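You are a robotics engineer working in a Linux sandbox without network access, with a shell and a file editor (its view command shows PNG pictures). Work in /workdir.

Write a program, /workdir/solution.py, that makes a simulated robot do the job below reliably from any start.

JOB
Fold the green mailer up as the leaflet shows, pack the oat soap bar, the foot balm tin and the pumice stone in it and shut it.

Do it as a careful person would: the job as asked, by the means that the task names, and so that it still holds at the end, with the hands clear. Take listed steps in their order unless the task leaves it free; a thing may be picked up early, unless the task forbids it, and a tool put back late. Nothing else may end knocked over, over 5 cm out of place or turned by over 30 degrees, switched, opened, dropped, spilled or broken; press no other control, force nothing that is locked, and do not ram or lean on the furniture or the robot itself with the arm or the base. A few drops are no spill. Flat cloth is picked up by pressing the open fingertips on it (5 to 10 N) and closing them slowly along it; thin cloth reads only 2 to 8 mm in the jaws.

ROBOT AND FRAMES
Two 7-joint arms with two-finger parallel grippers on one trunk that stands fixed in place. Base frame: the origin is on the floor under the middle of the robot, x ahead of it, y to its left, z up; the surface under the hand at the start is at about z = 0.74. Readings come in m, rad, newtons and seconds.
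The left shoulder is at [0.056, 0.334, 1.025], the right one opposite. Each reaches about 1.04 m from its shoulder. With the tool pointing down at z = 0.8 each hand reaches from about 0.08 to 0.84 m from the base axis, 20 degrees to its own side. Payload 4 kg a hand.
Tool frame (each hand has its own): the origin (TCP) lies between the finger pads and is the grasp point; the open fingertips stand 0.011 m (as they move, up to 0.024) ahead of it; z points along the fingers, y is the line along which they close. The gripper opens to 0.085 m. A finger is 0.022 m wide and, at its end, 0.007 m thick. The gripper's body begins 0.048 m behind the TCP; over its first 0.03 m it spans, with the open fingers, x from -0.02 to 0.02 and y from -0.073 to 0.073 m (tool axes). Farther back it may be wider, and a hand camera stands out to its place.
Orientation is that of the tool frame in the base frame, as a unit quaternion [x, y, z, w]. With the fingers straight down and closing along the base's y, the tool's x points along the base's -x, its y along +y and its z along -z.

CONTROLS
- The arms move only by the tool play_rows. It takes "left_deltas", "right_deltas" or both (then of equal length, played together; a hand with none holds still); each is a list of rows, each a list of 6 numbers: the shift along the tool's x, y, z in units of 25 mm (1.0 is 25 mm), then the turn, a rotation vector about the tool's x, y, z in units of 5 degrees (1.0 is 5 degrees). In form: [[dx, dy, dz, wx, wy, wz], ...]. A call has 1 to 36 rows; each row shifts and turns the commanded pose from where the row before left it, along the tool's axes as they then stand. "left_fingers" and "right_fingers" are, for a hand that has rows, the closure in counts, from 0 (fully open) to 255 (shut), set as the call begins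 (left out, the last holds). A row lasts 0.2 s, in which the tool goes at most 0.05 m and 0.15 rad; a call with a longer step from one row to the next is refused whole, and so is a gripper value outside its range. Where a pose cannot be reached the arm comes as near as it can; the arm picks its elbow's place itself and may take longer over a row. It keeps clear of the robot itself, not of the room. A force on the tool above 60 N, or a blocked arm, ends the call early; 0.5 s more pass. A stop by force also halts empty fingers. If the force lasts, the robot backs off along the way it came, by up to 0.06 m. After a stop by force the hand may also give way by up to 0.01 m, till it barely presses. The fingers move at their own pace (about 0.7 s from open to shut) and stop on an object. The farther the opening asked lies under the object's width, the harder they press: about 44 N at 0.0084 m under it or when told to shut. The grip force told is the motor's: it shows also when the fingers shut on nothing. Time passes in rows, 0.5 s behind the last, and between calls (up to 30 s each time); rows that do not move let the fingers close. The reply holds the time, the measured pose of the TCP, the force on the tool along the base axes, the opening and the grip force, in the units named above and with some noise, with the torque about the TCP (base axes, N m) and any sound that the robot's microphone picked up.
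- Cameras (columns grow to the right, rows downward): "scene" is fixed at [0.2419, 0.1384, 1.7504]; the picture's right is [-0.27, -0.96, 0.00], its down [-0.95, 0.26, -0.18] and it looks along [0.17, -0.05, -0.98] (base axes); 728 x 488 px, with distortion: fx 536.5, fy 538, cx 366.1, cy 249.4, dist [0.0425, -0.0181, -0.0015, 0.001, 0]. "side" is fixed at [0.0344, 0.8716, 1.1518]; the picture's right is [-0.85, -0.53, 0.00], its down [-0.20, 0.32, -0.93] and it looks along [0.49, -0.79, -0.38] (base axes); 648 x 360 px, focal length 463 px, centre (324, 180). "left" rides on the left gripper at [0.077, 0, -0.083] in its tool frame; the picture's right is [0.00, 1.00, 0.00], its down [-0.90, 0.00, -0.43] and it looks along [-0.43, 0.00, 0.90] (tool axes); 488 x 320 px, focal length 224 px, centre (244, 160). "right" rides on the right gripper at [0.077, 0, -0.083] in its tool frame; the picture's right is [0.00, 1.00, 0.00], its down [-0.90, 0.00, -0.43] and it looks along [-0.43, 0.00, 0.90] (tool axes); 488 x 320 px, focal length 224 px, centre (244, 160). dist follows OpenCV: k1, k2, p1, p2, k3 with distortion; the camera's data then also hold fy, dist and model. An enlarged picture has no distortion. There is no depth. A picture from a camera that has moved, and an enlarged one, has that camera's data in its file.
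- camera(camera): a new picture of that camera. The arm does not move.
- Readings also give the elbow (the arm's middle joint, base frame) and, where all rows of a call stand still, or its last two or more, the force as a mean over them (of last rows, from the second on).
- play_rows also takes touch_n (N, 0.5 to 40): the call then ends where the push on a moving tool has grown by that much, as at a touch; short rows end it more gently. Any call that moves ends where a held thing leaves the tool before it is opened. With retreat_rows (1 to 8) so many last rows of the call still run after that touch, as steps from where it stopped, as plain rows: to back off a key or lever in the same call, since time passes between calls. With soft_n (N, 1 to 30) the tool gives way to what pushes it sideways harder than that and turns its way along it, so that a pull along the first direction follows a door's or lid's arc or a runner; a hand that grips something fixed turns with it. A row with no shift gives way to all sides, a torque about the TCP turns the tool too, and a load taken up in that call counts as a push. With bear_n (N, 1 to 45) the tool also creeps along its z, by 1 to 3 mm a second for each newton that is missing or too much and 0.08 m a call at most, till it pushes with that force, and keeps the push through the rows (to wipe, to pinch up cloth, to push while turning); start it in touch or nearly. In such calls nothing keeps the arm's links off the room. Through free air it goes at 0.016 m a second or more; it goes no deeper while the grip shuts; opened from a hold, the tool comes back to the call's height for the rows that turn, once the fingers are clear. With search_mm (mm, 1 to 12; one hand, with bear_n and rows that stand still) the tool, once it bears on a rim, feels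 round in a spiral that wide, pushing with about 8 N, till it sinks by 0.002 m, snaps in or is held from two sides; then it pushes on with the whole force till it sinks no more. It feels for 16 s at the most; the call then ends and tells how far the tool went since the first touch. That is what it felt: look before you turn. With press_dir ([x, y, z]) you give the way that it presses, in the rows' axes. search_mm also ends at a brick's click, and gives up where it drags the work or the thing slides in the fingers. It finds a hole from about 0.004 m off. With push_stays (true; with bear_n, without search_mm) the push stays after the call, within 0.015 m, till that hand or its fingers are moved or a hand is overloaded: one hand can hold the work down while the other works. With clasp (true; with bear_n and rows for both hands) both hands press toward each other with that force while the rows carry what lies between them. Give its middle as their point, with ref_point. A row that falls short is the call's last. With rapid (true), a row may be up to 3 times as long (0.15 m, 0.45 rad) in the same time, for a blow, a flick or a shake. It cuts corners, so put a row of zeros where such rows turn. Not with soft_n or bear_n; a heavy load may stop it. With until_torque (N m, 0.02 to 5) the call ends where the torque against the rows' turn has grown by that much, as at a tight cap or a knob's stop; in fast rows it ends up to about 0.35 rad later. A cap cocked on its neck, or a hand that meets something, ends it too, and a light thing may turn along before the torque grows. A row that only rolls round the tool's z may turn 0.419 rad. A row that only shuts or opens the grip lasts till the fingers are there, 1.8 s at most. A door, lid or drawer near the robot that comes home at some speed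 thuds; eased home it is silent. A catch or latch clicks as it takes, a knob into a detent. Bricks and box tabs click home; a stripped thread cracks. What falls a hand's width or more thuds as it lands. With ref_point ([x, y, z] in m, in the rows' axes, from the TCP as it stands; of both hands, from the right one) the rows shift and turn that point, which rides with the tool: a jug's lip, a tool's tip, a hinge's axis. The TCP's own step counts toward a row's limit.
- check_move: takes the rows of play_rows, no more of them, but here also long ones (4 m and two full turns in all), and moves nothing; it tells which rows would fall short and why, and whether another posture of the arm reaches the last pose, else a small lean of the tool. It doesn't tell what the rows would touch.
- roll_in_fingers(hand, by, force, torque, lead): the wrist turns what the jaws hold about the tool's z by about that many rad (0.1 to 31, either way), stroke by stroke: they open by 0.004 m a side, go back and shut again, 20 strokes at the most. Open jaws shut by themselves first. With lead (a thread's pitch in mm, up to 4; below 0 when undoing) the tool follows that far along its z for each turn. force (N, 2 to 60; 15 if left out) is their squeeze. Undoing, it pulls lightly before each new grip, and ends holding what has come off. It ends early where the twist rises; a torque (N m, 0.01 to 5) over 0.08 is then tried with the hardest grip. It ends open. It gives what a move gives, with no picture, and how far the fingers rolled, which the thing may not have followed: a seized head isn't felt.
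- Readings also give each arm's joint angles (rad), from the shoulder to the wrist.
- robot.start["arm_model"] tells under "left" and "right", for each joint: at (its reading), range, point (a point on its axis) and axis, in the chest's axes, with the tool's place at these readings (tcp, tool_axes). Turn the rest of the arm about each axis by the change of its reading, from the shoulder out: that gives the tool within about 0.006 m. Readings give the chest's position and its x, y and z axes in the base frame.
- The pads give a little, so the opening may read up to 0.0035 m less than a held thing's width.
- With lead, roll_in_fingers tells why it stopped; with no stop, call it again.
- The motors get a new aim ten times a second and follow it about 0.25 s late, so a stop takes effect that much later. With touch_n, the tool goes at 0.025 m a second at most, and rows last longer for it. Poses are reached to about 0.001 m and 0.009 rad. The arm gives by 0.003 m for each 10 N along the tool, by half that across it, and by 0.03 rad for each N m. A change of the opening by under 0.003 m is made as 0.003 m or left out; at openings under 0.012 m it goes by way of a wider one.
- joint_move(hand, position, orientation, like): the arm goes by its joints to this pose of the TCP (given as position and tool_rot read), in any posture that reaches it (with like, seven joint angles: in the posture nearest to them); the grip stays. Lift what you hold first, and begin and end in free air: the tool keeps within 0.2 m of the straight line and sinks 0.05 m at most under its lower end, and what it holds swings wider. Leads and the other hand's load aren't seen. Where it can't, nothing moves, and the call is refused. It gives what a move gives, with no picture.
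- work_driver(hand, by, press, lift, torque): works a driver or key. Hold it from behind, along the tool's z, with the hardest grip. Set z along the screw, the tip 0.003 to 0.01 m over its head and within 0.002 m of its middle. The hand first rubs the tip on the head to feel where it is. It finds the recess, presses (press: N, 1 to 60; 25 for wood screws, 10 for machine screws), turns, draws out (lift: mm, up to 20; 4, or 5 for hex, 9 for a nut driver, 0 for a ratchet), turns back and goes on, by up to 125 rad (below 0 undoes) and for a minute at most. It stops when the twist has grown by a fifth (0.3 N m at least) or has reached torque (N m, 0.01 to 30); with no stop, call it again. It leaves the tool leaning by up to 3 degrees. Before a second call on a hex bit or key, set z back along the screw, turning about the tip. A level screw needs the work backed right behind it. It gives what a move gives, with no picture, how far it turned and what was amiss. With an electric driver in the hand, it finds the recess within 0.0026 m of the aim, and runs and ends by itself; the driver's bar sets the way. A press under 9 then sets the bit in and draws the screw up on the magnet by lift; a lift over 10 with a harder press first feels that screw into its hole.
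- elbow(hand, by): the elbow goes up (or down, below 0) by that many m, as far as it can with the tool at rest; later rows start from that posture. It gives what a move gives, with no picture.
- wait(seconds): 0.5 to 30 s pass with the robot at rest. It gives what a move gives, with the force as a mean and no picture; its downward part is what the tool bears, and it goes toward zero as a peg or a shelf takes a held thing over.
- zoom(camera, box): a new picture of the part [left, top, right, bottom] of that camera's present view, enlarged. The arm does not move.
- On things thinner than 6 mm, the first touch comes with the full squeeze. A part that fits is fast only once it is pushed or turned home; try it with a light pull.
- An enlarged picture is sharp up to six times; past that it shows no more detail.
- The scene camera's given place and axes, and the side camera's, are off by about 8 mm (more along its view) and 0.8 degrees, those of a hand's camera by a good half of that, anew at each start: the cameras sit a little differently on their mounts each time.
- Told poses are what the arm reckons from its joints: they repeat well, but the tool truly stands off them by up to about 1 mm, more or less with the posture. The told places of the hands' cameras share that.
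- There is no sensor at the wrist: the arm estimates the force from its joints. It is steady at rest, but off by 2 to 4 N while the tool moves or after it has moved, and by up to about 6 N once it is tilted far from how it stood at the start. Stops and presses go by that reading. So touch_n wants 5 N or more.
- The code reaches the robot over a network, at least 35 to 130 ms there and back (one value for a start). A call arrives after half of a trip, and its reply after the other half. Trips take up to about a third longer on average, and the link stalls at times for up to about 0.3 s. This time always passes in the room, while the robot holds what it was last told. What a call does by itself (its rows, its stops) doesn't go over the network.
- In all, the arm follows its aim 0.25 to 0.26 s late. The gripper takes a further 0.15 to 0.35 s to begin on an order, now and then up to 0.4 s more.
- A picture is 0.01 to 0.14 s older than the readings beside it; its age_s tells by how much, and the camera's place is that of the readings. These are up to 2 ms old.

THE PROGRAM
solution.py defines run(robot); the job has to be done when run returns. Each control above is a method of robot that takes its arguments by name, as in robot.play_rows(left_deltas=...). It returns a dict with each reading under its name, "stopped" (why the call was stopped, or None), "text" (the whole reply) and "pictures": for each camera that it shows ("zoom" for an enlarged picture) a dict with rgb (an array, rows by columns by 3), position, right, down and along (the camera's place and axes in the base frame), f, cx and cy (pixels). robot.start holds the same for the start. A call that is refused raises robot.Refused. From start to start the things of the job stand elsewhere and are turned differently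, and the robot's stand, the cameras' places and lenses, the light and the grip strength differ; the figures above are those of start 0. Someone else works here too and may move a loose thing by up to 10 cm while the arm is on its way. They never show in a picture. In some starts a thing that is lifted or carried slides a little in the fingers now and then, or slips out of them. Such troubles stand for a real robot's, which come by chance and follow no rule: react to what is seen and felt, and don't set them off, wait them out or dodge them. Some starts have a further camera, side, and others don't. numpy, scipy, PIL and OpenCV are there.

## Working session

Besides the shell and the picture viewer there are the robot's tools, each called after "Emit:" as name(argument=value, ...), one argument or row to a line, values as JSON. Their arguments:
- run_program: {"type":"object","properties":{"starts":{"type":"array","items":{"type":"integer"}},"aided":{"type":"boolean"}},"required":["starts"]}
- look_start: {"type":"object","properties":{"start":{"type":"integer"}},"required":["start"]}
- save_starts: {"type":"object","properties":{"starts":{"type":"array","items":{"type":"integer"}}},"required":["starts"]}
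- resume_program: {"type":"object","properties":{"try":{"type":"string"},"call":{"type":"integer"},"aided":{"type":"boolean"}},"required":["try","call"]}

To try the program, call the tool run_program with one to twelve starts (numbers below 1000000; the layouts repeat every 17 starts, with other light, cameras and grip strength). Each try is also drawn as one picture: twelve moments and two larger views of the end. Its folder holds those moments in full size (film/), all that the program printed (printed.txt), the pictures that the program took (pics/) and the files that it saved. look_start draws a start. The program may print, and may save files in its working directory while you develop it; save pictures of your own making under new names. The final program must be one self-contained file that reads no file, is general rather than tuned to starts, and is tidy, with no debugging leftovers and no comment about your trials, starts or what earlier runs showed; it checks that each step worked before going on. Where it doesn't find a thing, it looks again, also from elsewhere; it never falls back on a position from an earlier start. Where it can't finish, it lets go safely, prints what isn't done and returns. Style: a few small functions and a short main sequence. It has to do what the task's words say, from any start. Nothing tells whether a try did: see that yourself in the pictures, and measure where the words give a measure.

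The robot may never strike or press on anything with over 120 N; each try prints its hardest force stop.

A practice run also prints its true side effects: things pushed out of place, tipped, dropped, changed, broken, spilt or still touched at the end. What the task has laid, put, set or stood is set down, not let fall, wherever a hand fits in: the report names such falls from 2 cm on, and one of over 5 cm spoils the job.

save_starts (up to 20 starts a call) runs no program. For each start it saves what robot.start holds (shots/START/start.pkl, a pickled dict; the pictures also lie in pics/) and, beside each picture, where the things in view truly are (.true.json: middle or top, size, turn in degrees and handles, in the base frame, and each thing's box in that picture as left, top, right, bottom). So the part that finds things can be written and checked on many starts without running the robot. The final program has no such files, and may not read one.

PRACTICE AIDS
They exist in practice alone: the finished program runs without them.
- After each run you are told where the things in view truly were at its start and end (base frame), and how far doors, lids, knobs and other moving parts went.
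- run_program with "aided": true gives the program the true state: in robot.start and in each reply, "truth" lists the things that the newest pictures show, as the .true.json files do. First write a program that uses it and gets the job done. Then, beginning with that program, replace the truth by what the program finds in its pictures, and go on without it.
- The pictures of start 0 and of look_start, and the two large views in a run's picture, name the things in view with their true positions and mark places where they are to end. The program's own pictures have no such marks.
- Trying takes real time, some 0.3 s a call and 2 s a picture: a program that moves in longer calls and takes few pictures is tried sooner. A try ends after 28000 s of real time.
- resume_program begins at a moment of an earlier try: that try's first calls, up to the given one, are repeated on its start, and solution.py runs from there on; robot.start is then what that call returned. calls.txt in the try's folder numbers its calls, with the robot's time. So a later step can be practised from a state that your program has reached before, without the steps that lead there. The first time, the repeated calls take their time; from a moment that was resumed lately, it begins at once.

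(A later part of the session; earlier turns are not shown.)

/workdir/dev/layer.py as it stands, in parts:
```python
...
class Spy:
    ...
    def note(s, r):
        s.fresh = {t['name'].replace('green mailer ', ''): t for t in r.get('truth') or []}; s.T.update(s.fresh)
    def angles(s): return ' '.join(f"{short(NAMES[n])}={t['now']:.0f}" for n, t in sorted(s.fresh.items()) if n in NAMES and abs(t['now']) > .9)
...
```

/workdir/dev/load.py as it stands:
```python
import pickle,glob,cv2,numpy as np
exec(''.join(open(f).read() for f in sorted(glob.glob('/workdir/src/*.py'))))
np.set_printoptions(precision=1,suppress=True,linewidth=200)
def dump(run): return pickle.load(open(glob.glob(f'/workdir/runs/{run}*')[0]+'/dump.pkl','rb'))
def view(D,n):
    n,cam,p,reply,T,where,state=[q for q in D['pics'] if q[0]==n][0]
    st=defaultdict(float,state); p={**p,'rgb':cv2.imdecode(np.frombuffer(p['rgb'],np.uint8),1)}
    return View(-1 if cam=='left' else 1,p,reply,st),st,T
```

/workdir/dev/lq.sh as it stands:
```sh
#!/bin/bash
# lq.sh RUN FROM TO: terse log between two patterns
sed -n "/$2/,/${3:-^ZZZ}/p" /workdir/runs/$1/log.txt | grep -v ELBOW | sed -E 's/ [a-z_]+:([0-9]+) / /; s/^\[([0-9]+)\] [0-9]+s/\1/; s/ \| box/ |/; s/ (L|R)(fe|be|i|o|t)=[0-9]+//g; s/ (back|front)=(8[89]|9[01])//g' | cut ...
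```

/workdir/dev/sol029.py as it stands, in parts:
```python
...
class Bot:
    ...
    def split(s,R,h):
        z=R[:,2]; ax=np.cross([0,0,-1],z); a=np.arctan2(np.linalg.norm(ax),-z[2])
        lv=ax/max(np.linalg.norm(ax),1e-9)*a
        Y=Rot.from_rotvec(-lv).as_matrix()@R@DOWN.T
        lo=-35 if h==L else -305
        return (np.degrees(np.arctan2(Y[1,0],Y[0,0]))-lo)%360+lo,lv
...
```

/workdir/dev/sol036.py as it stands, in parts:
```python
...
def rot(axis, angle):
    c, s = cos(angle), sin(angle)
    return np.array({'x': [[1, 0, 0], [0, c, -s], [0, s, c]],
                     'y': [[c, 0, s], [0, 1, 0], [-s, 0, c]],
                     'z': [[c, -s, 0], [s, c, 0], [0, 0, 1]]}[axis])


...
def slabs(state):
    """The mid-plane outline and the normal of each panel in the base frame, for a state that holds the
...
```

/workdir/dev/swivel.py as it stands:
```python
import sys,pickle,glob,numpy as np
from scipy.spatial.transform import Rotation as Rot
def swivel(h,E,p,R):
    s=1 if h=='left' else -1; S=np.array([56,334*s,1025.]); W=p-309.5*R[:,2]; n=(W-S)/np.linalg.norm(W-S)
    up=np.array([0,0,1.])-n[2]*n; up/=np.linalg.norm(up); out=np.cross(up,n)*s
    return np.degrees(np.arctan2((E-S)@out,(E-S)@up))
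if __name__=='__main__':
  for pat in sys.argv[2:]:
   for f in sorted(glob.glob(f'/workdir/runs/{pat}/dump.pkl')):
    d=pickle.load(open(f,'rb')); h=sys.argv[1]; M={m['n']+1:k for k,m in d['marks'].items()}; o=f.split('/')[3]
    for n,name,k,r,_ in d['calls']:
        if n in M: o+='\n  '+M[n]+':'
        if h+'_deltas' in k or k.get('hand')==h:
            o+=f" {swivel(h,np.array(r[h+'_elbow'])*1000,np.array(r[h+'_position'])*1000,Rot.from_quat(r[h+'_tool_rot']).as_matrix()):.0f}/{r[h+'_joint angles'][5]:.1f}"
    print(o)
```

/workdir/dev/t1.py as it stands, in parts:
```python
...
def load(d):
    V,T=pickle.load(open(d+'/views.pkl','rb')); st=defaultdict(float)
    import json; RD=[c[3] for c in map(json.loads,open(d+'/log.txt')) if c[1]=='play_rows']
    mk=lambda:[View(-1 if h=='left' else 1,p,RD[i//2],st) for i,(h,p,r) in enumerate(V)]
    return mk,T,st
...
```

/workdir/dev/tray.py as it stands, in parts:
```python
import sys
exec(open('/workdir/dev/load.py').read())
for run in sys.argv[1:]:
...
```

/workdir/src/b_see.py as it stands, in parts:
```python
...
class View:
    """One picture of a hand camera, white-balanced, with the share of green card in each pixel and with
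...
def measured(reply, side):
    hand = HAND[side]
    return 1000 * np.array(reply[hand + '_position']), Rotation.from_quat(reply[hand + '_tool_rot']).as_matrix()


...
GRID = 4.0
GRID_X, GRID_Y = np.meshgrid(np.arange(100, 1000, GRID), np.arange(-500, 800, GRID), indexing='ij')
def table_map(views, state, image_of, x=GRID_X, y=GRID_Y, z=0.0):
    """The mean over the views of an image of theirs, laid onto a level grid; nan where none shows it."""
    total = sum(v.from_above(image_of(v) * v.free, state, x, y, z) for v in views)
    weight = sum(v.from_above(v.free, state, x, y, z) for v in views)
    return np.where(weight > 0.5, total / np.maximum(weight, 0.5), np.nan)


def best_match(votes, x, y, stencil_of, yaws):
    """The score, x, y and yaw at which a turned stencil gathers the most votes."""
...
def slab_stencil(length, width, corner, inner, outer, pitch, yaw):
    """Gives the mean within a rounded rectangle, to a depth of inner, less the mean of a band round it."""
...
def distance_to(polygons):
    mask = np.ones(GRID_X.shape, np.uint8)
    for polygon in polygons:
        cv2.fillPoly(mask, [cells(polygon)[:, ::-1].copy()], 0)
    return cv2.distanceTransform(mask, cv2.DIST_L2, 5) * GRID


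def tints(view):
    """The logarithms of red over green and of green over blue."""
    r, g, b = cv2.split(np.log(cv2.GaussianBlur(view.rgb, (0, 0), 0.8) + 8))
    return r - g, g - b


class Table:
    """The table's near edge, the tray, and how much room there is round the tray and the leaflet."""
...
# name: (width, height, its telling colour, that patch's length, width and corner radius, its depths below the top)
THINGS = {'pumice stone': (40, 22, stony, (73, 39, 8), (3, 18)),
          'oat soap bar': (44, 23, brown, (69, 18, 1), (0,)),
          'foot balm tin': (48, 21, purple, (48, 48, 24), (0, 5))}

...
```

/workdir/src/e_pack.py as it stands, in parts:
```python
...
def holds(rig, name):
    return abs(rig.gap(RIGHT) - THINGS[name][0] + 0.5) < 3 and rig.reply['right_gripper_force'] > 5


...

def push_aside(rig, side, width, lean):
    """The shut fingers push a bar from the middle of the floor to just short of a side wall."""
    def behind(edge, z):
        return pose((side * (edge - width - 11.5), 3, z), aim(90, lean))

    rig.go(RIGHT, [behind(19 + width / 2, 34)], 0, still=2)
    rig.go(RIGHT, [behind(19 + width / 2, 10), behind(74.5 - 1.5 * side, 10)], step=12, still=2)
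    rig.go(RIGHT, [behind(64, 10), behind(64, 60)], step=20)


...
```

View /tmp/m.png

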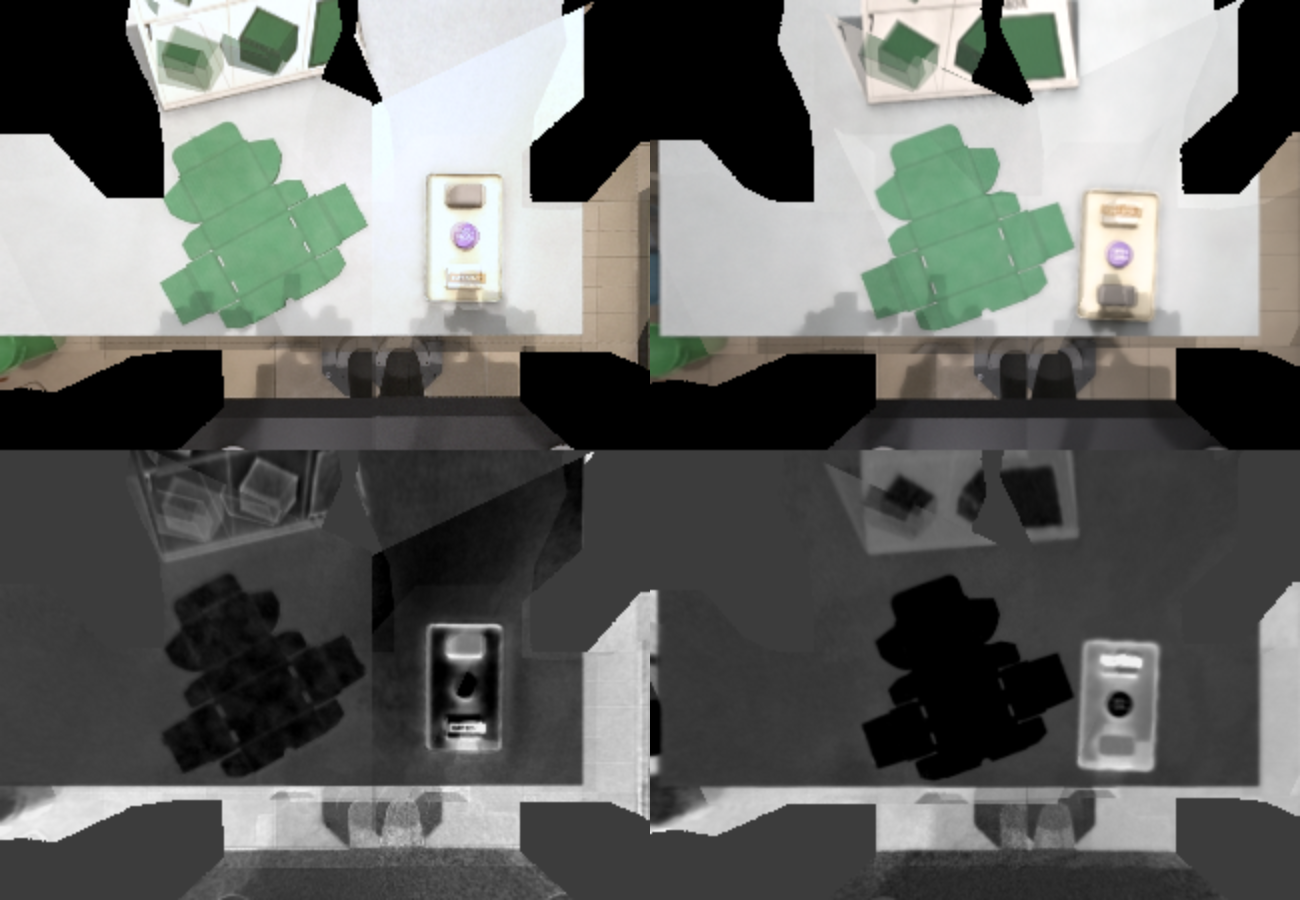

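```bash
cd /workdir && for r in 038_start19 038_start25 038_start22; do echo "#### $r"; W=230 dev/lq.sh $r '^== tuck_in' | head -24; done; echo '#### 037_3';  W=230 dev/lq.sh 037_start3 '^== tuck_in'
```

```text
#### 038_start19
== tuck_in
275 |l [-59,-6,103] F[1,1,0] g15/2 |r [68,-8,103] F[3,0,0] g17/1 | 444,212,-90 Lw=151 lid=46 Rw=114
276 |r [71,-7,104] F[1,-1,0] g24/0 | 444,212,-90 Lw=151 lid=46 Rw=102
277 |r [142,-7,104] F[-1,1,-2] g24/0 | 444,212,-90 Lw=151 lid=46 Rw=88 tuck=48
278 |r [136,-56,171] F[0,-1,0] g0/28 | 444,212,-90 Lw=151 lid=46 Rw=88 tuck=48
279 |r [41,-51,196] F[1,0,0] g0/28 | 444,212,-90 Lw=151 lid=46 Rw=88 tuck=48
   LOOK[281] err 0.5,0.9,0.2 q0.82 0.1s lid=48/46 tuck=44/48
282 |r [-44,-58,158] F[0,-1,0] g0/27 | 444,212,-90 Lw=151 lid=46 Rw=88 tuck=48
283 |r [-44,-49,99] F[-2,-5,1] g0/27 | 447,212,-89 Lw=150 lid=46 Rw=88 tuck=107
284 |l [-60,-12,89] F[3,11,11] g17/9 |r [-41,-56,75] F[0,-5,4] g0/28 | 455,219,-80 Lw=149 lid=60 Rw=88 tuck=103
285 |r [31,-41,151] F[1,-1,-1] g0/27 | 455,220,-80 front=86 Lw=149 lid=61 Rw=88 tuck=100
   LOOK[287] err 1.9,0.5,0.3 q0.88 0.3s lid=61/61 tuck=96/100
== shut_lid
288 |r [-15,-19,108] F[-2,1,4] g0/27 | 455,220,-80 front=85 Lw=149 lid=61 Rw=88 tuck=98
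289 |l [-62,-14,86] F[2,1,-3] g24/1 | 453,219,-80 front=87 Lw=132 lid=61 Rw=88 tuck=99
290 |l [-143,-14,86] F[4,3,-1] g24/0 | 453,219,-80 front=87 Lw=90 lid=61 Rw=88 tuck=99
291 |r [-15,-11,104] F[0,0,0] g0/27 | 453,220,-80 Lw=90 lid=63 Rw=88 tuck=58
    > stopped in row 8 (right hand): the arm was blocked; the commanded pose is now the measured one
FAILED in shut_lid at call 291: stopped in row 8 (right hand): the arm was blocked; the commanded pose is now the measured one
#### 038_start25
== tuck_in
274 |l [-59,-6,104] F[-1,-1,2] g13/2 |r [68,-7,104] F[4,0,2] g16/1 | 466,214,-89 Lw=158 lid=46 Rw=105
275 |r [70,-7,105] F[4,-4,0] g24/0 | 465,214,-89 Lw=159 lid=47 Rw=96
276 |r [142,-7,104] F[4,-2,2] g24/0 | 465,213,-89 Lw=158 lid=47 Rw=88 tuck=45
277 |r [136,-56,172] F[2,-1,-2] g0/22 | 465,213,-89 Lw=158 lid=47 Rw=88 tuck=45
278 |r [41,-51,196] F[1,-1,0] g0/22 | 465,213,-89 Lw=158 lid=47 Rw=88 tuck=45
   LOOK[281] err 1.8,0.3,-0.5 q0.78 0.2s lid=49/47 tuck=41/45
282 |r [-44,-58,159] F[1,-1,0] g0/22 | 465,213,-89 Lw=158 lid=47 Rw=88 tuck=45
283 |r [-44,-50,100] F[3,-6,-2] g0/22 | 467,213,-89 Lw=158 lid=46 Rw=88 tuck=105
284 |l [-59,-12,88] F[3,6,12] g17/8 |r [-41,-57,75] F[0,-5,5] g0/21 | 475,222,-79 Lw=154 lid=60 Rw=88 tuck=103
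285 |r [31,-41,152] F[2,0,1] g0/23 | 474,222,-79 front=87 Lw=154 lid=61 Rw=88 tuck=100
   LOOK[287] err 2.7,-0.3,0.4 q0.88 0.3s lid=61/61 tuck=98/100
== shut_lid
288 |r [-15,-20,108] F[4,1,9] g0/22 | 474,222,-79 front=85 Lw=154 lid=61 Rw=88 tuck=98
289 |l [-61,-15,86] F[1,-2,-2] g24/1 | 473,222,-78 front=86 Lw=134 lid=61 Rw=88 tuck=99
290 |l [-141,-15,87] F[2,-4,-1] g24/0 | 473,222,-78 front=86 Lw=95 lid=61 Rw=88 tuck=98
291 |r [-15,-16,105] F[10,8,53] g0/20 | 473,222,-78 front=84 Lw=95 lid=70 Rw=88 tuck=86
292 |r [-15,-23,107] F[5,6,20] g0/22 | 472,222,-78 TILT3 front=84 Lw=95 lid=68 Rw=88 tuck=89
293 |l [-201,-15,87] F[1,-3,-1] g24/0 |r [31,-61,152] F[0,-1,-3] g0/22 | 457,207,-77 Lw=95 lid=40 Rw=87 tuck=58
   LOOK[295] err 1.2,0.3,0.1 q0.77 0.2s lid=42/40 tuck=112/58
296 |r [-14,-29,61] F[-1,-3,2] g0/22 | 499,233,-81 Lw=95 lid=73 Rw=88 tuck=76
297 |r [-14,-30,89] F[2,-1,-1] g0/23 | 499,233,-81 Lw=95 lid=60 Rw=88 tuck=68
298 |l [-201,-15,87] F[0,-2,0] g24/0 |r [31,-61,151] F[1,1,0] g0/22 | 499,233,-81 Lw=95 lid=45 Rw=88 tuck=58
   LOOK[300] err 1.3,-0.3,0.7 q0.90 0.3s lid=74/45 tuck=115/58
#### 038_start22
== tuck_in
278 |l [-59,-5,103] F[0,0,-1] g14/2 |r [68,-7,102] F[-1,2,1] g17/1 | 444,217,-90 Lw=154 lid=46 Rw=113
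279 |r [70,-6,103] F[-1,2,0] g24/0 | 443,217,-90 Lw=154 lid=45 Rw=103
280 |r [141,-7,103] F[-1,2,0] g24/0 | 443,217,-90 Lw=154 lid=45 Rw=88 tuck=46
281 |r [135,-55,170] F[-2,0,0] g0/20 | 443,216,-90 Lw=154 lid=45 Rw=88 tuck=46
282 |r [41,-50,195] F[0,0,0] g0/20 | 443,216,-90 Lw=154 lid=45 Rw=88 tuck=46
   LOOK[284] err 1.9,1.2,0.5 q0.87 0.2s lid=49/45 tuck=39/46
285 |r [-45,-59,156] F[-1,1,1] g0/20 | 443,216,-90 Lw=154 lid=45 Rw=88 tuck=46
286 |r [-45,-49,97] F[-1,-3,-1] g0/20 | 444,216,-90 Lw=152 lid=44 Rw=88 tuck=110
287 |l [-59,-14,83] F[2,2,-1] g14/3 |r [-41,-57,68] F[-2,-3,-1] g0/20 | 447,219,-83 Lw=151 lid=64 Rw=88 tuck=112
288 |r [31,-40,151] F[-1,1,0] g0/20 | 447,219,-83 Lw=151 lid=65 Rw=88 tuck=104
   LOOK[290] err 2.0,-0.1,0.3 q0.95 0.3s lid=72/65 tuck=93/104
== shut_lid
291 |r [-15,-22,102] F[-2,1,2] g0/20 | 447,219,-83 Lw=152 lid=65 Rw=88 tuck=104
292 |l [-62,-14,86] F[-1,-1,-6] g25/1 | 446,219,-83 Lw=141 lid=66 Rw=88 tuck=104
293 |l [-142,-14,86] F[2,-1,-4] g24/0 | 446,219,-83 Lw=92 lid=66 Rw=88 tuck=104
294 |r [-16,-24,88] F[6,-3,33] g0/20 | 446,219,-83 Lw=92 lid=74 Rw=88 tuck=101
295 |r [-15,-29,89] F[-2,1,5] g0/20 | 442,218,-82 Lw=92 lid=74 Rw=88 tuck=101
296 |l [-202,-14,86] F[1,-3,-4] g24/0 |r [31,-61,149] F[-1,1,-1] g0/20 | 438,212,-81 Lw=92 lid=74 Rw=88 tuck=101
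   LOOK[298] err -0.1,1.2,0.1 q0.97 0.3s lid=75/74 tuck=89/101
299 |r [-17,-23,87] F[8,-3,37] g0/20 | 438,212,-81 Lw=92 lid=74 Rw=88 tuck=101
300 |r [-15,-28,89] F[-1,3,3] g0/20 | 432,209,-84 Lw=92 lid=74 Rw=88 tuck=101
301 |l [-202,-13,86] F[0,0,-4] g24/0 |r [31,-60,150] F[-1,2,0] g0/21 | 431,207,-83 Lw=92 lid=74 Rw=88 tuck=101
   LOOK[303] err 1.2,0.3,-0.2 q0.99 0.3s lid=75/74 tuck=92/101
#### 037_3
== tuck_in
282 |l [-60,28,130] F[-2,1,1] g15/2 |r [67,28,130] F[-1,2,2] g17/2 | 519,210,-90 Lw=148 lid=12 Rw=121 tuck=49
    > stopped in row 4 (left hand): the held thing left the tool; the commanded pose is now the measured one
283 |l [-59,-5,103] F[-3,4,-1] g15/1 |r [67,-7,103] F[0,0,1] g17/2 | 519,211,-90 Lw=151 lid=47 Rw=120
284 |r [70,-6,102] F[0,-1,-1] g24/0 | 519,211,-90 Lw=150 lid=46 Rw=106
285 |r [141,-5,103] F[0,-1,-1] g24/0 | 518,211,-90 Lw=150 lid=46 Rw=88 tuck=49
286 |r [136,-56,170] F[0,0,-1] g0/23 | 518,211,-90 Lw=150 lid=46 Rw=88 tuck=49
287 |r [39,-50,195] F[1,0,0] g0/22 | 518,211,-90 Lw=150 lid=46 Rw=88 tuck=49
   LOOK[289] err -0.3,0.6,0.1 q0.97 0.3s Lw=158/150 Rw=90/88 lid=48/46 tuck=47/49
290 |r [-46,-58,156] F[-1,2,-1] g0/22 | 518,211,-90 Lw=150 lid=46 Rw=88 tuck=49
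291 |r [-46,-49,97] F[-1,-4,0] g0/23 | 520,211,-90 Lw=149 lid=45 Rw=88 tuck=109
292 |l [-58,-14,83] F[-2,4,0] g16/3 |r [-43,-56,68] F[-1,-1,2] g0/23 | 527,217,-81 Lw=148 lid=65 Rw=88 tuck=108
293 |r [30,-40,150] F[-3,0,0] g0/23 | 527,216,-81 Lw=148 lid=65 Rw=88 tuck=104
   LOOK[295] err 0.7,0.5,0.3 q0.94 0.3s Lw=158/148 Rw=90/88 lid=67/65 tuck=103/104
== shut_lid
296 |r [-16,-20,102] F[-2,2,1] g0/23 | 527,216,-81 Lw=148 lid=65 Rw=88 tuck=104
297 |l [-61,-15,86] F[-2,1,-3] g24/1 | 526,216,-81 Lw=140 lid=65 Rw=88 tuck=104
298 |l [-142,-14,86] F[-1,1,0] g24/0 | 526,216,-81 Lw=89 lid=65 Rw=88 tuck=104
299 |r [-15,-29,62] F[-1,0,2] g0/22 | 526,216,-81 Lw=89 lid=91 Rw=89 tuck=88
300 |r [-15,-28,87] F[-1,1,0] g0/22 | 526,216,-81 Lw=89 lid=91 Rw=89 tuck=88
301 |l [-202,-14,87] F[-1,1,0] g24/0 |r [30,-60,149] F[0,0,0] g0/23 | 526,216,-81 Lw=89 lid=91 Rw=89 tuck=88
   LOOK[303] err 0.9,1.1,-0.3 q0.98 0.3s lid=106/91 tuck=84/88
DONE
```

```bash
cd /workdir && for r in 038_start23 038_start27; do echo "#### $r"; W=230 dev/lq.sh $r '^== bend_tuck' '^== tuck_in'; done; ls runs/038_start23 runs/038_start23/film
```

```text
#### 038_start23
== bend_tuck
240 |r [2,82,205] F[0,1,0] g0/16 | 441,210,-89 lid=2
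241 |r [-10,13,154] F[2,1,5] g0/16 | 438,214,-93 Lw=3 lid=2 tuck=111
242 |r [62,-1,242] F[1,0,-1] g0/16 | 441,211,-90 lid=1 tuck=55
243 |r [170,29,202] F[0,-2,0] g0/17 | 441,210,-90 lid=1 tuck=55
   LOOK[246] err -0.8,0.2,-0.4 q0.99 0.2s lid=0/1 tuck=54/55
== fold_wings
247 |r [151,96,134] F[1,0,-2] g36/0 | 441,210,-89 lid=1 tuck=55
249 |r [113,90,128] F[0,0,0] g36/0 | 441,210,-89 lid=1 tuck=55
250 |r [69,52,134] F[4,2,-2] g36/0 | 427,224,-101 Lw=11 Rw=12 tuck=55
251 |r [68,48,134] F[1,1,-2] g16/0 | 429,221,-100 Lw=10 Rw=11 tuck=55
252 |r [75,48,135] F[-2,2,0] g26/0 | 428,220,-100 Lw=10 Rw=11 tuck=55
253 |r [123,47,134] F[-1,2,0] g26/0 | 436,214,-93 Lw=4 Rw=18 tuck=55
254 |r [122,22,194] F[0,-1,-1] g32/0 | 440,211,-90 Rw=10 tuck=55
   LOOK[256] err 0.2,1.4,-0.9 q0.83 0.3s Rw=1/10 lid=1/1 tuck=54/55
FAILED in fold_wings at call 256: the right wing is not folded
#### 038_start27
== bend_tuck
269 |r [1,83,201] F[-2,1,0] g0/27 | 465,210,-89 tuck=-2
270 |r [-11,13,150] F[-1,0,6] g0/28 | 461,212,-92 Lw=2 tuck=118
271 |r [60,1,240] F[-2,0,0] g0/27 | 464,210,-90 tuck=59
272 |r [169,29,199] F[-2,0,2] g0/27 | 464,210,-90 tuck=59
   LOOK[275] err -0.1,1.2,-0.7 q0.97 0.3s lid=1/1 tuck=58/59
== fold_wings
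276 |r [150,96,132] F[0,1,2] g36/0 | 465,210,-89 tuck=59
278 |r [112,90,125] F[0,1,2] g36/0 | 465,210,-89 tuck=59
279 |r [66,50,131] F[2,0,0] g36/1 | 465,212,-90 Lw=1 Rw=117 tuck=59
280 |r [66,48,132] F[1,0,2] g15/3 | 465,210,-89 Rw=132 tuck=59
281 |r [73,47,132] F[0,1,2] g26/0 | 464,211,-90 Rw=105 tuck=59
282 |r [122,47,132] F[-2,1,2] g26/0 | 464,210,-90 Rw=70 tuck=59
283 |r [121,20,190] F[-1,2,0] g32/0 | 465,210,-90 Rw=70 tuck=59
   LOOK[285] err 0.3,1.7,-0.5 q0.91 0.3s Rw=64/70 lid=2/0 tuck=60/59
286 |r [43,33,180] F[0,1,1] g32/0 | 465,210,-90 Rw=70 tuck=59
287 |r [42,33,180] F[0,1,2] g3/29 | 465,210,-90 Rw=70 tuck=52
288 |l [-68,51,126] F[4,1,-2] g36/0 | 465,210,-90 Rw=70 tuck=52
289 |l [-153,53,126] F[3,3,-2] g36/0 | 465,210,-90 Rw=70 tuck=52
   LOOK[291] err -0.7,1.0,-0.2 q0.88 0.2s lid=0/0 tuck=55/52
292 |l [-153,96,133] F[4,2,-3] g36/0 | 465,210,-90 Rw=70 tuck=52
293 |l [-114,89,127] F[2,1,-4] g36/0 | 465,210,-90 Rw=70 tuck=52
294 |l [-60,50,133] F[0,1,-4] g36/1 | 467,209,-90 Lw=125 Rw=70 tuck=52
295 |l [-60,48,134] F[2,1,-3] g15/1 | 468,210,-90 Lw=142 lid=1 Rw=70 tuck=51
296 |r [44,34,180] F[-2,1,0] g26/0 | 468,210,-90 Lw=142 lid=1 Rw=70 tuck=51
297 |r [123,48,132] F[0,2,4] g26/0 | 468,209,-90 Lw=141 lid=1 Rw=70 tuck=51
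    > right hand out of reach, approached as far as the arm can: row 1
   LOOK[300] err -0.2,1.4,-0.5 q0.96 0.2s lid=2/1 tuck=51/51
301 |r [96,48,132] F[0,0,1] g26/0 | 468,209,-90 Lw=141 lid=1 Rw=70 tuck=51
302 |r [70,49,132] F[2,1,2] g26/0 | 468,209,-90 Lw=141 lid=1 Rw=114 tuck=51
303 |r [68,48,132] F[2,1,1] g17/2 | 469,209,-89 Lw=142 Rw=122 tuck=51
== tuck_in
runs/038_start23:
calls.txt
dump.pkl
film
film.png
log.txt
pics
printed.txt
solution.py

runs/038_start23/film:
00_0s.png
01_26s.png
02_44s.png
03_71s.png
04_94s.png
05_120s.png
06_143s.png
07_179s.png
08_223s.png
09_277s.png
10_325s.png
11_387s.png
```

```bash
cd /workdir && cat > dev/items.py <<'E'
import sys
exec(open('/workdir/dev/load.py').read())
for run in sys.argv[1:]:
  for d in sorted(glob.glob(f'/workdir/runs/{run}*')):
    D=pickle.load(open(d+'/dump.pkl','rb')); L=open(d+'/log.txt').read().split('\n')
    W={int(l[1:l.index(']')]):l.split()[2].split(':')[0] for l in L if l.startswith('[')}
    print(d.split('/')[-1]); T={}; prev=None; k=0
    for n,name,kw,r,truth in D['calls']:
        T.update({t['name']:t for t in truth or []}); w=W.get(n); k=k+1 if w==prev else 0; prev=w
        if (w=='push_aside' and k==1) or (w=='put_in' and k==3) or (w=='bend_tuck' and k==0) or (w=='tuck_in' and k==0):
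            b=T['green mailer']; B=rot('z',b['yaw']); o=np.array(b['centre'])*1000; o[2]=740
            p,R=measured(r,1); tip=B.T@(p+R[:,2]*24.2-o)
            s=f'  {n} {w:10s} tip {tip}'
            for it in 'pumice stone','oat soap bar','foot balm tin':
                t=T[it]; c=B.T@(np.array(t['centre'])*1000-o)
                if abs(c[0])<100: s+=f" {it[:4]} {c} y{(t['yaw']-b['yaw'])%180:.0f} t{t['tilt']}"
            print(s)
E
python3 dev/items.py 037 038 | cut -c1-170
```

```text
037_start1
  201 put_in     tip [-17.6  -0.2  36.7] pumi [-18.2   4.4  14. ] y90 t0
  203 push_aside tip [-12.3   3.3   9.1] pumi [-45.1   3.4  14. ] y91 t0
  218 put_in     tip [21.4 -1.7 37.6] pumi [-46.1   3.4  14. ] y91 t0 oat  [21.9  3.8 15. ] y90 t0
  220 push_aside tip [15.5  1.4  9.2] pumi [-14.1   3.5  23. ] y88 t90 oat  [49.8  5.7 15. ] y95 t0
  235 put_in     tip [ -0.4 -18.9  94. ] pumi [-25.2   4.1  23. ] y86 t90 oat  [49.9  4.7 15. ] y95 t0 foot [ 18.7 -18.4  28. ] y20 t121
  238 bend_tuck  tip [  1.8  82.3 203.1] pumi [-25.2   4.1  23. ] y87 t90 oat  [49.8  5.7 15. ] y95 t0 foot [ 18.7 -18.4  28. ] y20 t121
  274 tuck_in    tip [ 72.4  13.8 119.7] pumi [-25.2   4.1  23. ] y86 t90 oat  [51.9  2.8 14. ] y95 t0 foot [ 19.7 -19.3  27. ] y25 t124
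037_start13
  192 put_in     tip [-22.   -1.1  36.5] pumi [-22.   3.  14.] y90 t0
  194 push_aside tip [-16.5   2.5   8.2] pumi [-49.   2.  14.] y91 t0
  209 put_in     tip [22.  -2.6 36.6] pumi [-49.   1.  14.] y91 t0 oat  [22.  2. 15.] y91 t0
  211 push_aside tip [16.1  1.1  9. ] pumi [-49.   1.  14.] y91 t0 oat  [51.  3. 15.] y90 t0
  226 put_in     tip [ -0.9 -18.5  93.4] pumi [-49.   1.  14.] y91 t0 oat  [51.  2. 15.] y90 t0 foot [ -1. -15.  14.] y13 t0
  229 bend_tuck  tip [  0.2  81.8 201.8] pumi [-48.   2.  14.] y91 t0 oat  [51.  2. 15.] y90 t0 foot [ -1. -14.  14.] y13 t0
037_start3
  211 put_in     tip [-21.2   1.7  37.7] pumi [-21.   7.  14.] y90 t0
  213 push_aside tip [-16.1   5.3  10.3] pumi [-49.   6.  14.] y89 t0
  228 put_in     tip [22.6 -0.5 37.7] pumi [-48.   6.  14.] y90 t0 oat  [23.  5. 15.] y90 t0
  230 push_aside tip [15.6  2.8  9.8] pumi [-48.   6.  14.] y90 t0 oat  [51.  5. 15.] y90 t0
  245 put_in     tip [ -1.8 -17.1  94. ] pumi [-48.   5.  14.] y91 t0 oat  [50.  4. 15.] y90 t0 foot [ -1. -15.  14.] y148 t0
  248 bend_tuck  tip [  3.2  80.9 203.2] pumi [-48.   5.  14.] y91 t0 oat  [50.  4. 15.] y90 t0 foot [ -2. -15.  14.] y148 t0
  282 tuck_in    tip [ 68.8  28.7 129.8] pumi [-48.   4.  14.] y90 t0 oat  [50.  3. 14.] y90 t0 foot [ -1. -17.  14.] y148 t0
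037_start4
  195 put_in     tip [-22.    0.7  37.1] pumi [-22.   5.  15.] y90 t1
  197 push_aside tip [-17.    4.8  10.5] pumi [-50.   5.  14.] y89 t1
  212 put_in     tip [21.5 -1.4 37.8] pumi [-50.   5.  14.] y89 t0 oat  [22.  4. 15.] y90 t0
  214 push_aside tip [15.   1.6 10. ] pumi [-50.   6.  14.] y89 t0 oat  [50.  5. 15.] y90 t0
  229 put_in     tip [ -2.3 -17.6  94.4] pumi [-50.   6.  14.] y89 t0 oat  [50.  4. 15.] y89 t0 foot [ -3. -15.  14.] y167 t0
  232 bend_tuck  tip [  1.8  81.4 202.9] pumi [-50.   5.  14.] y89 t0 oat  [50.  4. 15.] y89 t0 foot [ -3. -15.  14.] y168 t0
037_start9
  198 put_in     tip [-23.6   5.2  38.5] pumi [-23.8  11.4  15. ] y89 t2
  200 push_aside tip [-18.7   8.5  10.2] pumi [-50.8  12.9  15. ] y85 t2
  217 put_in     tip [21.  -2.1 37.6] pumi [-50.8  12.9  14. ] y85 t0 oat  [21.1  3.6 15. ] y89 t0
  219 push_aside tip [14.2  1.2  9.5] pumi [-51.8  12.9  14. ] y85 t0 oat  [49.1  5.1 15. ] y91 t0
  234 put_in     tip [ -1.4 -17.6  94.3] pumi [-52.  12.  14.] y86 t0 oat  [49.  5. 15.] y92 t0 foot [ -1. -15.  14.] y49 t0
  237 bend_tuck  tip [  4.   80.8 204.3] pumi [-51.8  12.9  14. ] y85 t0 oat  [49.1  4.1 15. ] y91 t0 foot [ -1.3 -15.   14. ] y48 t0
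  272 tuck_in    tip [ 67.7  -6.4 103.8] pumi [-52.6  12.8  14. ] y85 t0 oat  [48.2  5.3 14. ] y91 t0 foot [ -1.5 -14.   14. ] y48 t0
038_start19
  200 push_aside tip [-23.4   4.4  10.6] pumi [-57.   5.  14.] y90 t0
  219 push_aside tip [17.8  3.4 10.9] pumi [-57.   6.  14.] y90 t0 oat  [53.  5. 15.] y90 t0
  240 bend_tuck  tip [  1.6  82.1 204.4] pumi [-56.   5.  14.] y90 t0 oat  [53.  5. 15.] y90 t0 foot [ -1. -14.  14.] y19 t0
  275 tuck_in    tip [ 72.1  -4.8 103.5] pumi [-56.   5.  14.] y90 t0 oat  [53.  5. 14.] y90 t0 foot [ -1. -15.  14.] y19 t0
038_start22
  201 push_aside tip [-23.8   4.9  11.3] pumi [-56.9   4.   14. ] y90 t0
  220 push_aside tip [18.1  2.8 11.3] pumi [-56.   3.  14.] y90 t0 oat  [52.1  6.1 15. ] y90 t0
  241 bend_tuck  tip [  2.1  82.9 205.7] pumi [-55.9   4.   14. ] y90 t0 oat  [52.1  6.1 15. ] y90 t0 foot [ -3.3 -14.9  14. ] y170 t0
  278 tuck_in    tip [ 73.1  -2.8 102.3] pumi [-55.   2.  14.] y91 t0 oat  [53.  5. 14.] y90 t0 foot [ -2. -17.  14.] y171 t0
038_start23
  200 push_aside tip [-23.2   7.3  11.2] pumi [-55.9   9.   15. ] y90 t1
  219 push_aside tip [17.6  2.  11.9] pumi [-55.9   8.   14. ] y90 t0 oat  [52.1  5.1 15. ] y90 t0
  240 bend_tuck  tip [  2.4  81.3 204.6] pumi [-55.9   8.   14. ] y90 t0 oat  [52.1  5.1 15. ] y90 t0 foot [ -1.2 -14.   14. ] y5 t0
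038_start24
  196 push_aside tip [-24.7   5.   12. ] pumi [-58.   4.  14.] y91 t0
  215 push_aside tip [17.8  2.7 12.1] pumi [-57.9   4.   14. ] y90 t0 oat  [52.1  4.1 15. ] y88 t0
  236 bend_tuck  tip [  3.7  84.  204.8] pumi [-58.   3.  14.] y90 t0 oat  [52.1  3.1 15. ] y88 t0 foot [ -2.3 -15.   14. ] y0 t0
  271 tuck_in    tip [ 72.1  -3.2 104.5] pumi [-58.   2.  14.] y91 t0 oat  [52.  4. 14.] y89 t0 foot [ -2. -16.  14.] y1 t0
038_start25
  200 push_aside tip [-22.1   6.5  10.6] pumi [-55.  10.  16.] y85 t3
  219 push_aside tip [19.4  3.1 11.5] pumi [-56.  10.  15.] y85 t2 oat  [54.  7. 16.] y92 t2
  240 bend_tuck  tip [  4.2  81.7 204.5] pumi [-54.8  10.   14. ] y84 t0 oat  [55.1  6.  15. ] y91 t0 foot [ -2.2 -14.   14. ] y177 t0
  274 tuck_in    tip [ 75.6  -6.8 104. ] pumi [-54.9   9.   14. ] y85 t0 oat  [55.1  5.  14. ] y91 t0 foot [ -1.3 -15.   14. ] y177 t0
038_start27
  206 push_aside tip [-25.    4.5  10.9] pumi [-58.   3.  14.] y90 t0
  240 push_aside tip [16.9  3.6 11.7] pumi [-57.   3.  14.] y90 t0 oat  [51.  5. 15.] y89 t0
  269 bend_tuck  tip [  1.9  83.8 201.3] pumi [-58.   2.  14.] y90 t0 oat  [51.   0.1 15. ] y88 t0 foot [ -6.3 -16.9  14. ] y177 t0
  304 tuck_in    tip [ 69.2  -2.5 103.2] pumi [-58.   1.  14.] y91 t0 oat  [50.   0.9 14. ] y89 t0 foot [ -5.7 -17.1  14. ] y178 t0
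```

```bash
cd /workdir && cat > dev/slips.py <<'E'
import sys
exec(open('/workdir/dev/load.py').read())
for run in sys.argv[1:]:
  for d in sorted(glob.glob(f'/workdir/runs/{run}*')):
    D=pickle.load(open(d+'/dump.pkl','rb')); L=open(d+'/log.txt').read().split('\n')
    W={int(l[1:l.index(']')]):l.split()[2].split(':')[0] for l in L if l.startswith('[')}
    print(d.split('/')[-1]); out={}
    for n,name,kw,r,truth in D['calls']:
        T={t['name']:t for t in truth or []}; w=W.get(n)
        if w in('pick','put_in','lower') and r['right_gripper_force']>5 and r['right_finger_gap']>.02:
            p,R=measured(r,1)
            for it in 'pumice stone','oat soap bar','foot balm tin':
                if it in T:
                    t=T[it]; c=R.T@(np.array(t['centre'])*1000-p)
                    if np.linalg.norm(c)<45: out.setdefault(it,[]).append(f"{c[0]:.0f},{c[2]:.0f}t{t['tilt']}")
    print('   ',' | '.join(k[:4]+' '+' '.join(v) for k,v in out.items()))
E
python3 dev/slips.py 036 037 038 | cut -c1-230
```

```text
036_start12
    pumi -1,18t0 -1,17t0 0,18t0 -0,18t0 | oat  -2,19t0 -2,19t0 -2,18t0 -2,19t0 | foot 1,22t0 1,23t0 0,23t0 0,23t0
037_start1
    pumi -1,17t0 -2,17t0 -1,17t0 -2,17t0 | oat  -1,18t0 -2,17t0 -3,17t0 -2,17t0 | foot -0,24t0 -1,23t0 -0,22t0 -0,16t35
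037_start13
    pumi -1,16t0 -1,16t0 -1,16t0 -1,16t0 | oat  -3,17t0 -2,17t0 -2,17t0 -2,17t0 | foot 0,21t0 0,21t0 -1,21t0 0,21t0
037_start3
    pumi -3,18t0 -3,18t0 -3,18t0 -2,17t0 | oat  -3,18t0 -4,17t0 -3,18t0 -3,18t0 | foot -1,22t0 -1,22t0 -1,22t0 -1,22t0
037_start4
    pumi -1,18t0 -1,18t0 -1,18t0 -2,18t0 | oat  -2,18t0 -2,18t0 -3,18t0 -2,17t0 | foot 0,24t0 0,24t0 0,24t0 0,24t0
037_start9
    pumi -4,19t0 -4,19t0 -4,20t0 -4,19t0 | oat  -3,20t0 -3,18t0 -3,19t0 -2,19t0 | foot -1,24t0 -1,23t0 -1,24t0 -0,23t0
038_start19
    pumi -1,16t0 -2,17t0 -2,16t0 -2,17t0 -2,16t0 | oat  -2,18t0 -2,17t0 -2,17t0 -2,17t0 -1,17t0 | foot 0,22t0 0,23t0 -0,22t0 -1,23t0 -1,23t0
038_start22
    pumi -1,18t0 -1,18t0 -1,18t0 -1,18t0 -1,18t0 | oat  -3,19t0 -2,18t0 -3,18t0 -3,18t0 -3,19t0 | foot 1,25t0 1,25t0 1,25t0 0,25t0 0,24t0
038_start23
    pumi -1,17t0 -1,17t0 -2,17t0 -1,17t0 -2,16t0 | oat  -3,18t0 -2,17t0 -3,17t0 -3,18t0 -3,17t0 | foot -0,23t0 -0,23t0 -0,22t0 0,23t0 -1,23t0
038_start24
    pumi -1,17t0 -0,18t0 1,18t0 -1,17t0 1,17t0 | oat  -2,19t0 -2,19t0 -1,19t0 -2,19t0 -1,19t0 | foot 0,25t0 1,24t0 1,25t0 1,25t0 1,25t0
038_start25
    pumi -1,18t0 -0,18t0 -1,18t0 -1,18t0 -1,18t0 | oat  -1,19t0 -1,18t0 -2,18t0 -1,19t0 -1,19t0 | foot 2,25t0 1,25t0 1,24t0 1,24t0 1,25t0
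038_start27
    pumi -0,14t0 -1,14t0 -0,14t0 -0,15t0 -0,14t0 | oat  -2,13t0 -2,14t0 -2,14t0 -3,14t0 -2,14t0 | foot 1,19t0 1,20t0 1,19t0 1,20t0 1,20t0 0,19t0
```

```bash
cd /workdir && cat dev/dry2.py | head -80; cp -r src /tmp/src038
```

```text
"""kinematic dry run of the final-style program: dry2.py layout..."""
import sys,types,pickle,glob,numpy as np; sys.path.insert(0,'/workdir/dev')
from arm import Arm,Rot
from swivel import swivel
from collections import defaultdict
np.set_printoptions(precision=2,suppress=True,linewidth=200)
src=''.join(open(f).read() for f in sorted(glob.glob('/workdir/src/*.py')))
m=types.ModuleType('m'); exec(compile(src,'/workdir/solution.py','exec'),m.__dict__)
TB=pickle.load(open('/workdir/dev/tables.pkl','rb'))
class Fake:
    class Refused(Exception): pass
    def __init__(s):
        D=np.diag([-1.,1,-1]); s.P={'left':[np.array([513,360,1030.]),D.copy(),85],'right':[np.array([531,-113,1013.]),D.copy(),85]}
        s.arm={h:Arm(h) for h in s.P}; s.Q={h:[] for h in s.P}; s.t=0; s.n=0; s.el=0; s.step=''; s.start=s.reply(); s.pics=0
    def reply(s):
        r={'left_force':[0,0,30],'right_force':[0,0,30],'text':'heard: click','stopped':None,'t':s.t,'pictures':{}}
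        for h,(p,R,g) in s.P.items(): r.update({h+'_position':p/1000,h+'_tool_rot':Rot.from_matrix(R).as_quat(),h+'_finger_gap':max(g,2)/1000,h+'_force':[0,0,0],h+'_gripper_force':20,h+'_elbow':s.arm[h].fk(s.arm[h].q)[3][3]})
        return r
    def play_rows(s,**k):
        s.n+=1
        for h in s.P:
            if h+'_fingers' in k: s.P[h][2]=85*(1-k[h+'_fingers']/255); assert 0<=k[h+'_fingers']<=255
        n=len(k.get('left_deltas') or k['right_deltas']); s.t+=.2*n+.6; assert 0<n<=36
        for i in range(n):
            for h,v in s.P.items():
                if h+'_deltas' in k:
                    assert len(k[h+'_deltas'])==n
                    d=np.array(k[h+'_deltas'][i]); assert np.linalg.norm(d[:3])<=2 and np.linalg.norm(d[3:])*5<=8.59,(s.step,d)
                    v[0]=v[0]+v[1]@d[:3]*25; v[1]=v[1]@Rot.from_rotvec(np.radians(d[3:]*5)).as_matrix()
                    a=s.arm[h]; a.q=a.ik(v[0]/1000,v[1],n=8); e=np.linalg.norm(a.fk(a.q)[0]*1000-v[0])
                    bad=[f'j{j+1}={a.q[j]:.2f}' for j in range(7) if not a.rng[j,0]+.04<a.q[j]<a.rng[j,1]-.04]+[f'err{e:.0f}']*int(e>1); sw=swivel(h,a.fk(a.q)[3][3]*1000,v[0],v[1]); bad+=[f'sw={sw:.0f}']*int(sw<15 or sw>110)+[f'w0={a.q[5]:.2f}']*int(a.q[5]<.05)
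                    if bad: s.Q[h].append((s.step,s.n,bad))
        return s.reply()
    def joint_move(s,hand,position,orientation,like):
        s.n+=1; s.t+=3; s.P[hand][0]=np.array(position)*1000; s.P[hand][1]=Rot.from_quat(orientation).as_matrix(); a=s.arm[hand]; a.q=a.ik(s.P[hand][0]/1000,s.P[hand][1],np.array(like),30); return s.reply()
    def elbow(s,hand,by):
        a=s.arm[hand]; p,R,_,P=a.fk(a.q); z=P[3,2]+by; s.t+=2; s.el+=1
        for _ in range(300):
            _,_,J,P=a.fk(a.q); nv=np.linalg.svd(J)[2][-1]; dz=a.fk(a.q+nv*1e-4)[3][3,2]-P[3,2]
            if (P[3,2]-z)*by>0: break
            a.q=a.ik(p,R,a.q+nv*.02*np.sign(dz*by),2)
        return s.reply()
    def __getattr__(s,n): return lambda **k:s.reply()
def views(self,sides=m.HAND): self.robot.pics+=len(sides); return []
def look(self,expected=None,sides=m.HAND): self.state.update(expected or {}); return views(self,sides)
m.Rig.views,m.Rig.look=views,look
m.holds=lambda *a:True; m.lies_at=lambda *a:True; m.Rig.gap=lambda s,side:5
for L in map(int,sys.argv[1:]):
    tb,st=TB[L] if isinstance(TB[L][0],dict) and 'edge' in TB[L][0] else TB[L][::-1]
    table=m.Table.__new__(m.Table); table.__dict__.update(tb)
    m.find_blank=lambda *a:{k:st[k] for k in('x','y','yaw')}; m.fit=lambda v,s,*a:(s,1); T=m.Table; m.Table=lambda *a:table
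    m.find_thing=lambda name,*a:np.r_[table.tray+{'p':(-40,-60),'o':(60,0),'f':(0,60)}[name[0]],{'p':30,'o':110,'f':0}[name[0]]]
    f=Fake(); rig=m.Rig(f); print('layout',L,'edge',table.edge,'tray',table.tray,'blank',[round(st[k]) for k in('x','y','yaw')],'work',np.array(m.work_places(table)).ravel())
    _np=m.next_place
    def nxt(*a): r=_np(*a); print('   ->',np.round(r),end=''); return r
    m.next_place=nxt
    for step in m.STEPS: f.step=step.__name__; step(rig)
    m.Table=T; m.next_place=_np
    print(f'\n   t={f.t:.0f} calls={f.n} pics={f.pics} elbows={f.el}')
    for h,Q in f.Q.items():
        d=defaultdict(dict)
        for stp,n,bad in Q:
            for b in bad: d[stp][b[:3]]=b+f'@{n}'
        if d: print('  ',h,{k:' '.join(v.values()) for k,v in d.items()})
```

```bash
cd /workdir && cat > dev/tray2.py <<'E'
import sys
exec(open('/workdir/dev/load.py').read())
for run in sys.argv[1:]:
  for d in sorted(glob.glob(f'/workdir/runs/{run}*')):
    try: D=pickle.load(open(d+'/dump.pkl','rb'))
    except Exception: continue
    if not D['pics'] or D['pics'][0][0]>10: continue
    m=D['marks'].get('square_up') or D['marks']['end']; state=defaultdict(float,m['state'])
    views=[]
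    for q in D['pics'][:4]:
        n,cam,p,reply,T,where,_=q
        p={**p,'rgb':cv2.imdecode(np.frombuffer(p['rgb'],np.uint8),1)}
        views.append(View(-1 if cam=='left' else 1,p,reply,defaultdict(float,{k:v for k,v in state.items() if not (isinstance(k,tuple) and isinstance(k[0],int))})))
    t=Table(views,state); T=D['pics'][5][4]
    tr=np.array([v for k,v in T.items() if 'tray' in k][0]['centre'][:2])*1000
    warm=table_map(views,state,lambda v:sum(tints(v))); bare = distance_to([points for points, _ in slabs(state)]) > 8
    rim = lambda yaw: slab_stencil(250, 150, 12, 10, 12, GRID, yaw)
    far=np.hypot(GRID_X-tr[0],GRID_Y-tr[1])>140
    w=np.float32(np.nan_to_num(warm)).clip(0)
    top=cv2.morphologyEx(w,cv2.MORPH_TOPHAT,np.ones((7,7),np.uint8))
    s=d.split('/')[-1]
    for cream in (warm.clip(0,.15), top.clip(0,.1), top.clip(0,.06)):
        cream=cream*bare*(GRID_X>t.edge+4)
        a=best_match(cream*~far,GRID_X,GRID_Y,rim,range(0,180,3)); b=best_match(cream*far,GRID_X,GRID_Y,rim,range(0,180,3))
        s+=f' | {a[0]:.3f} err {a[1]-tr[0]:.0f},{a[2]-tr[1]:.0f} false {b[0]:.3f}'
    print(s)
E
python3 dev/tray2.py 031 037 038
```

```text
031_start0 | 0.096 err 1,-2 false 0.049 | 0.038 err 1,-2 false 0.017 | 0.029 err 1,-2 false 0.014
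031_start1 | 0.091 err -1,0 false 0.056 | 0.054 err -1,0 false 0.016 | 0.041 err -1,0 false 0.014
031_start12 | 0.094 err 1,-4 false 0.054 | 0.046 err 1,-4 false 0.017 | 0.037 err 1,-4 false 0.014
031_start3 | 0.085 err 2,-1 false 0.041 | 0.022 err 6,-5 false 0.018 | 0.020 err 6,-5 false 0.016
031_start9 | 0.093 err 2,-3 false 0.055 | 0.049 err 2,-3 false 0.016 | 0.037 err 2,-3 false 0.014
037_start1 | 0.091 err -1,0 false 0.055 | 0.053 err -1,0 false 0.018 | 0.041 err -1,0 false 0.015
037_start13 | 0.079 err 2,-4 false 0.067 | 0.051 err 2,-4 false 0.020 | 0.035 err 2,-4 false 0.017
037_start3 | 0.085 err 2,-1 false 0.041 | 0.023 err 6,-5 false 0.018 | 0.020 err 6,-5 false 0.016
037_start4 | 0.097 err 1,0 false 0.059 | 0.053 err 1,0 false 0.009 | 0.042 err 1,0 false 0.008
037_start9 | 0.092 err 2,-3 false 0.053 | 0.048 err 2,-3 false 0.016 | 0.037 err 2,-3 false 0.014
038_start19 | 0.099 err -1,-3 false 0.048 | 0.040 err 3,-3 false 0.015 | 0.034 err 3,-3 false 0.014
038_start22 | 0.060 err 1,-6 false 0.045 | 0.036 err 1,-6 false 0.017 | 0.026 err 1,-6 false 0.016
038_start23 | 0.099 err -2,-4 false 0.055 | 0.039 err 2,-4 false 0.014 | 0.030 err 2,-4 false 0.014
038_start24 | 0.088 err 1,2 false 0.058 | 0.054 err 5,2 false 0.015 | 0.039 err 5,-2 false 0.013
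038_start25 | 0.091 err 3,-5 false 0.057 | 0.044 err 3,-5 false 0.016 | 0.037 err 3,-5 false 0.012
038_start27 | 0.047 err 5,0 false 0.068 | 0.040 err 5,0 false 0.018 | 0.025 err 5,0 false 0.017
```

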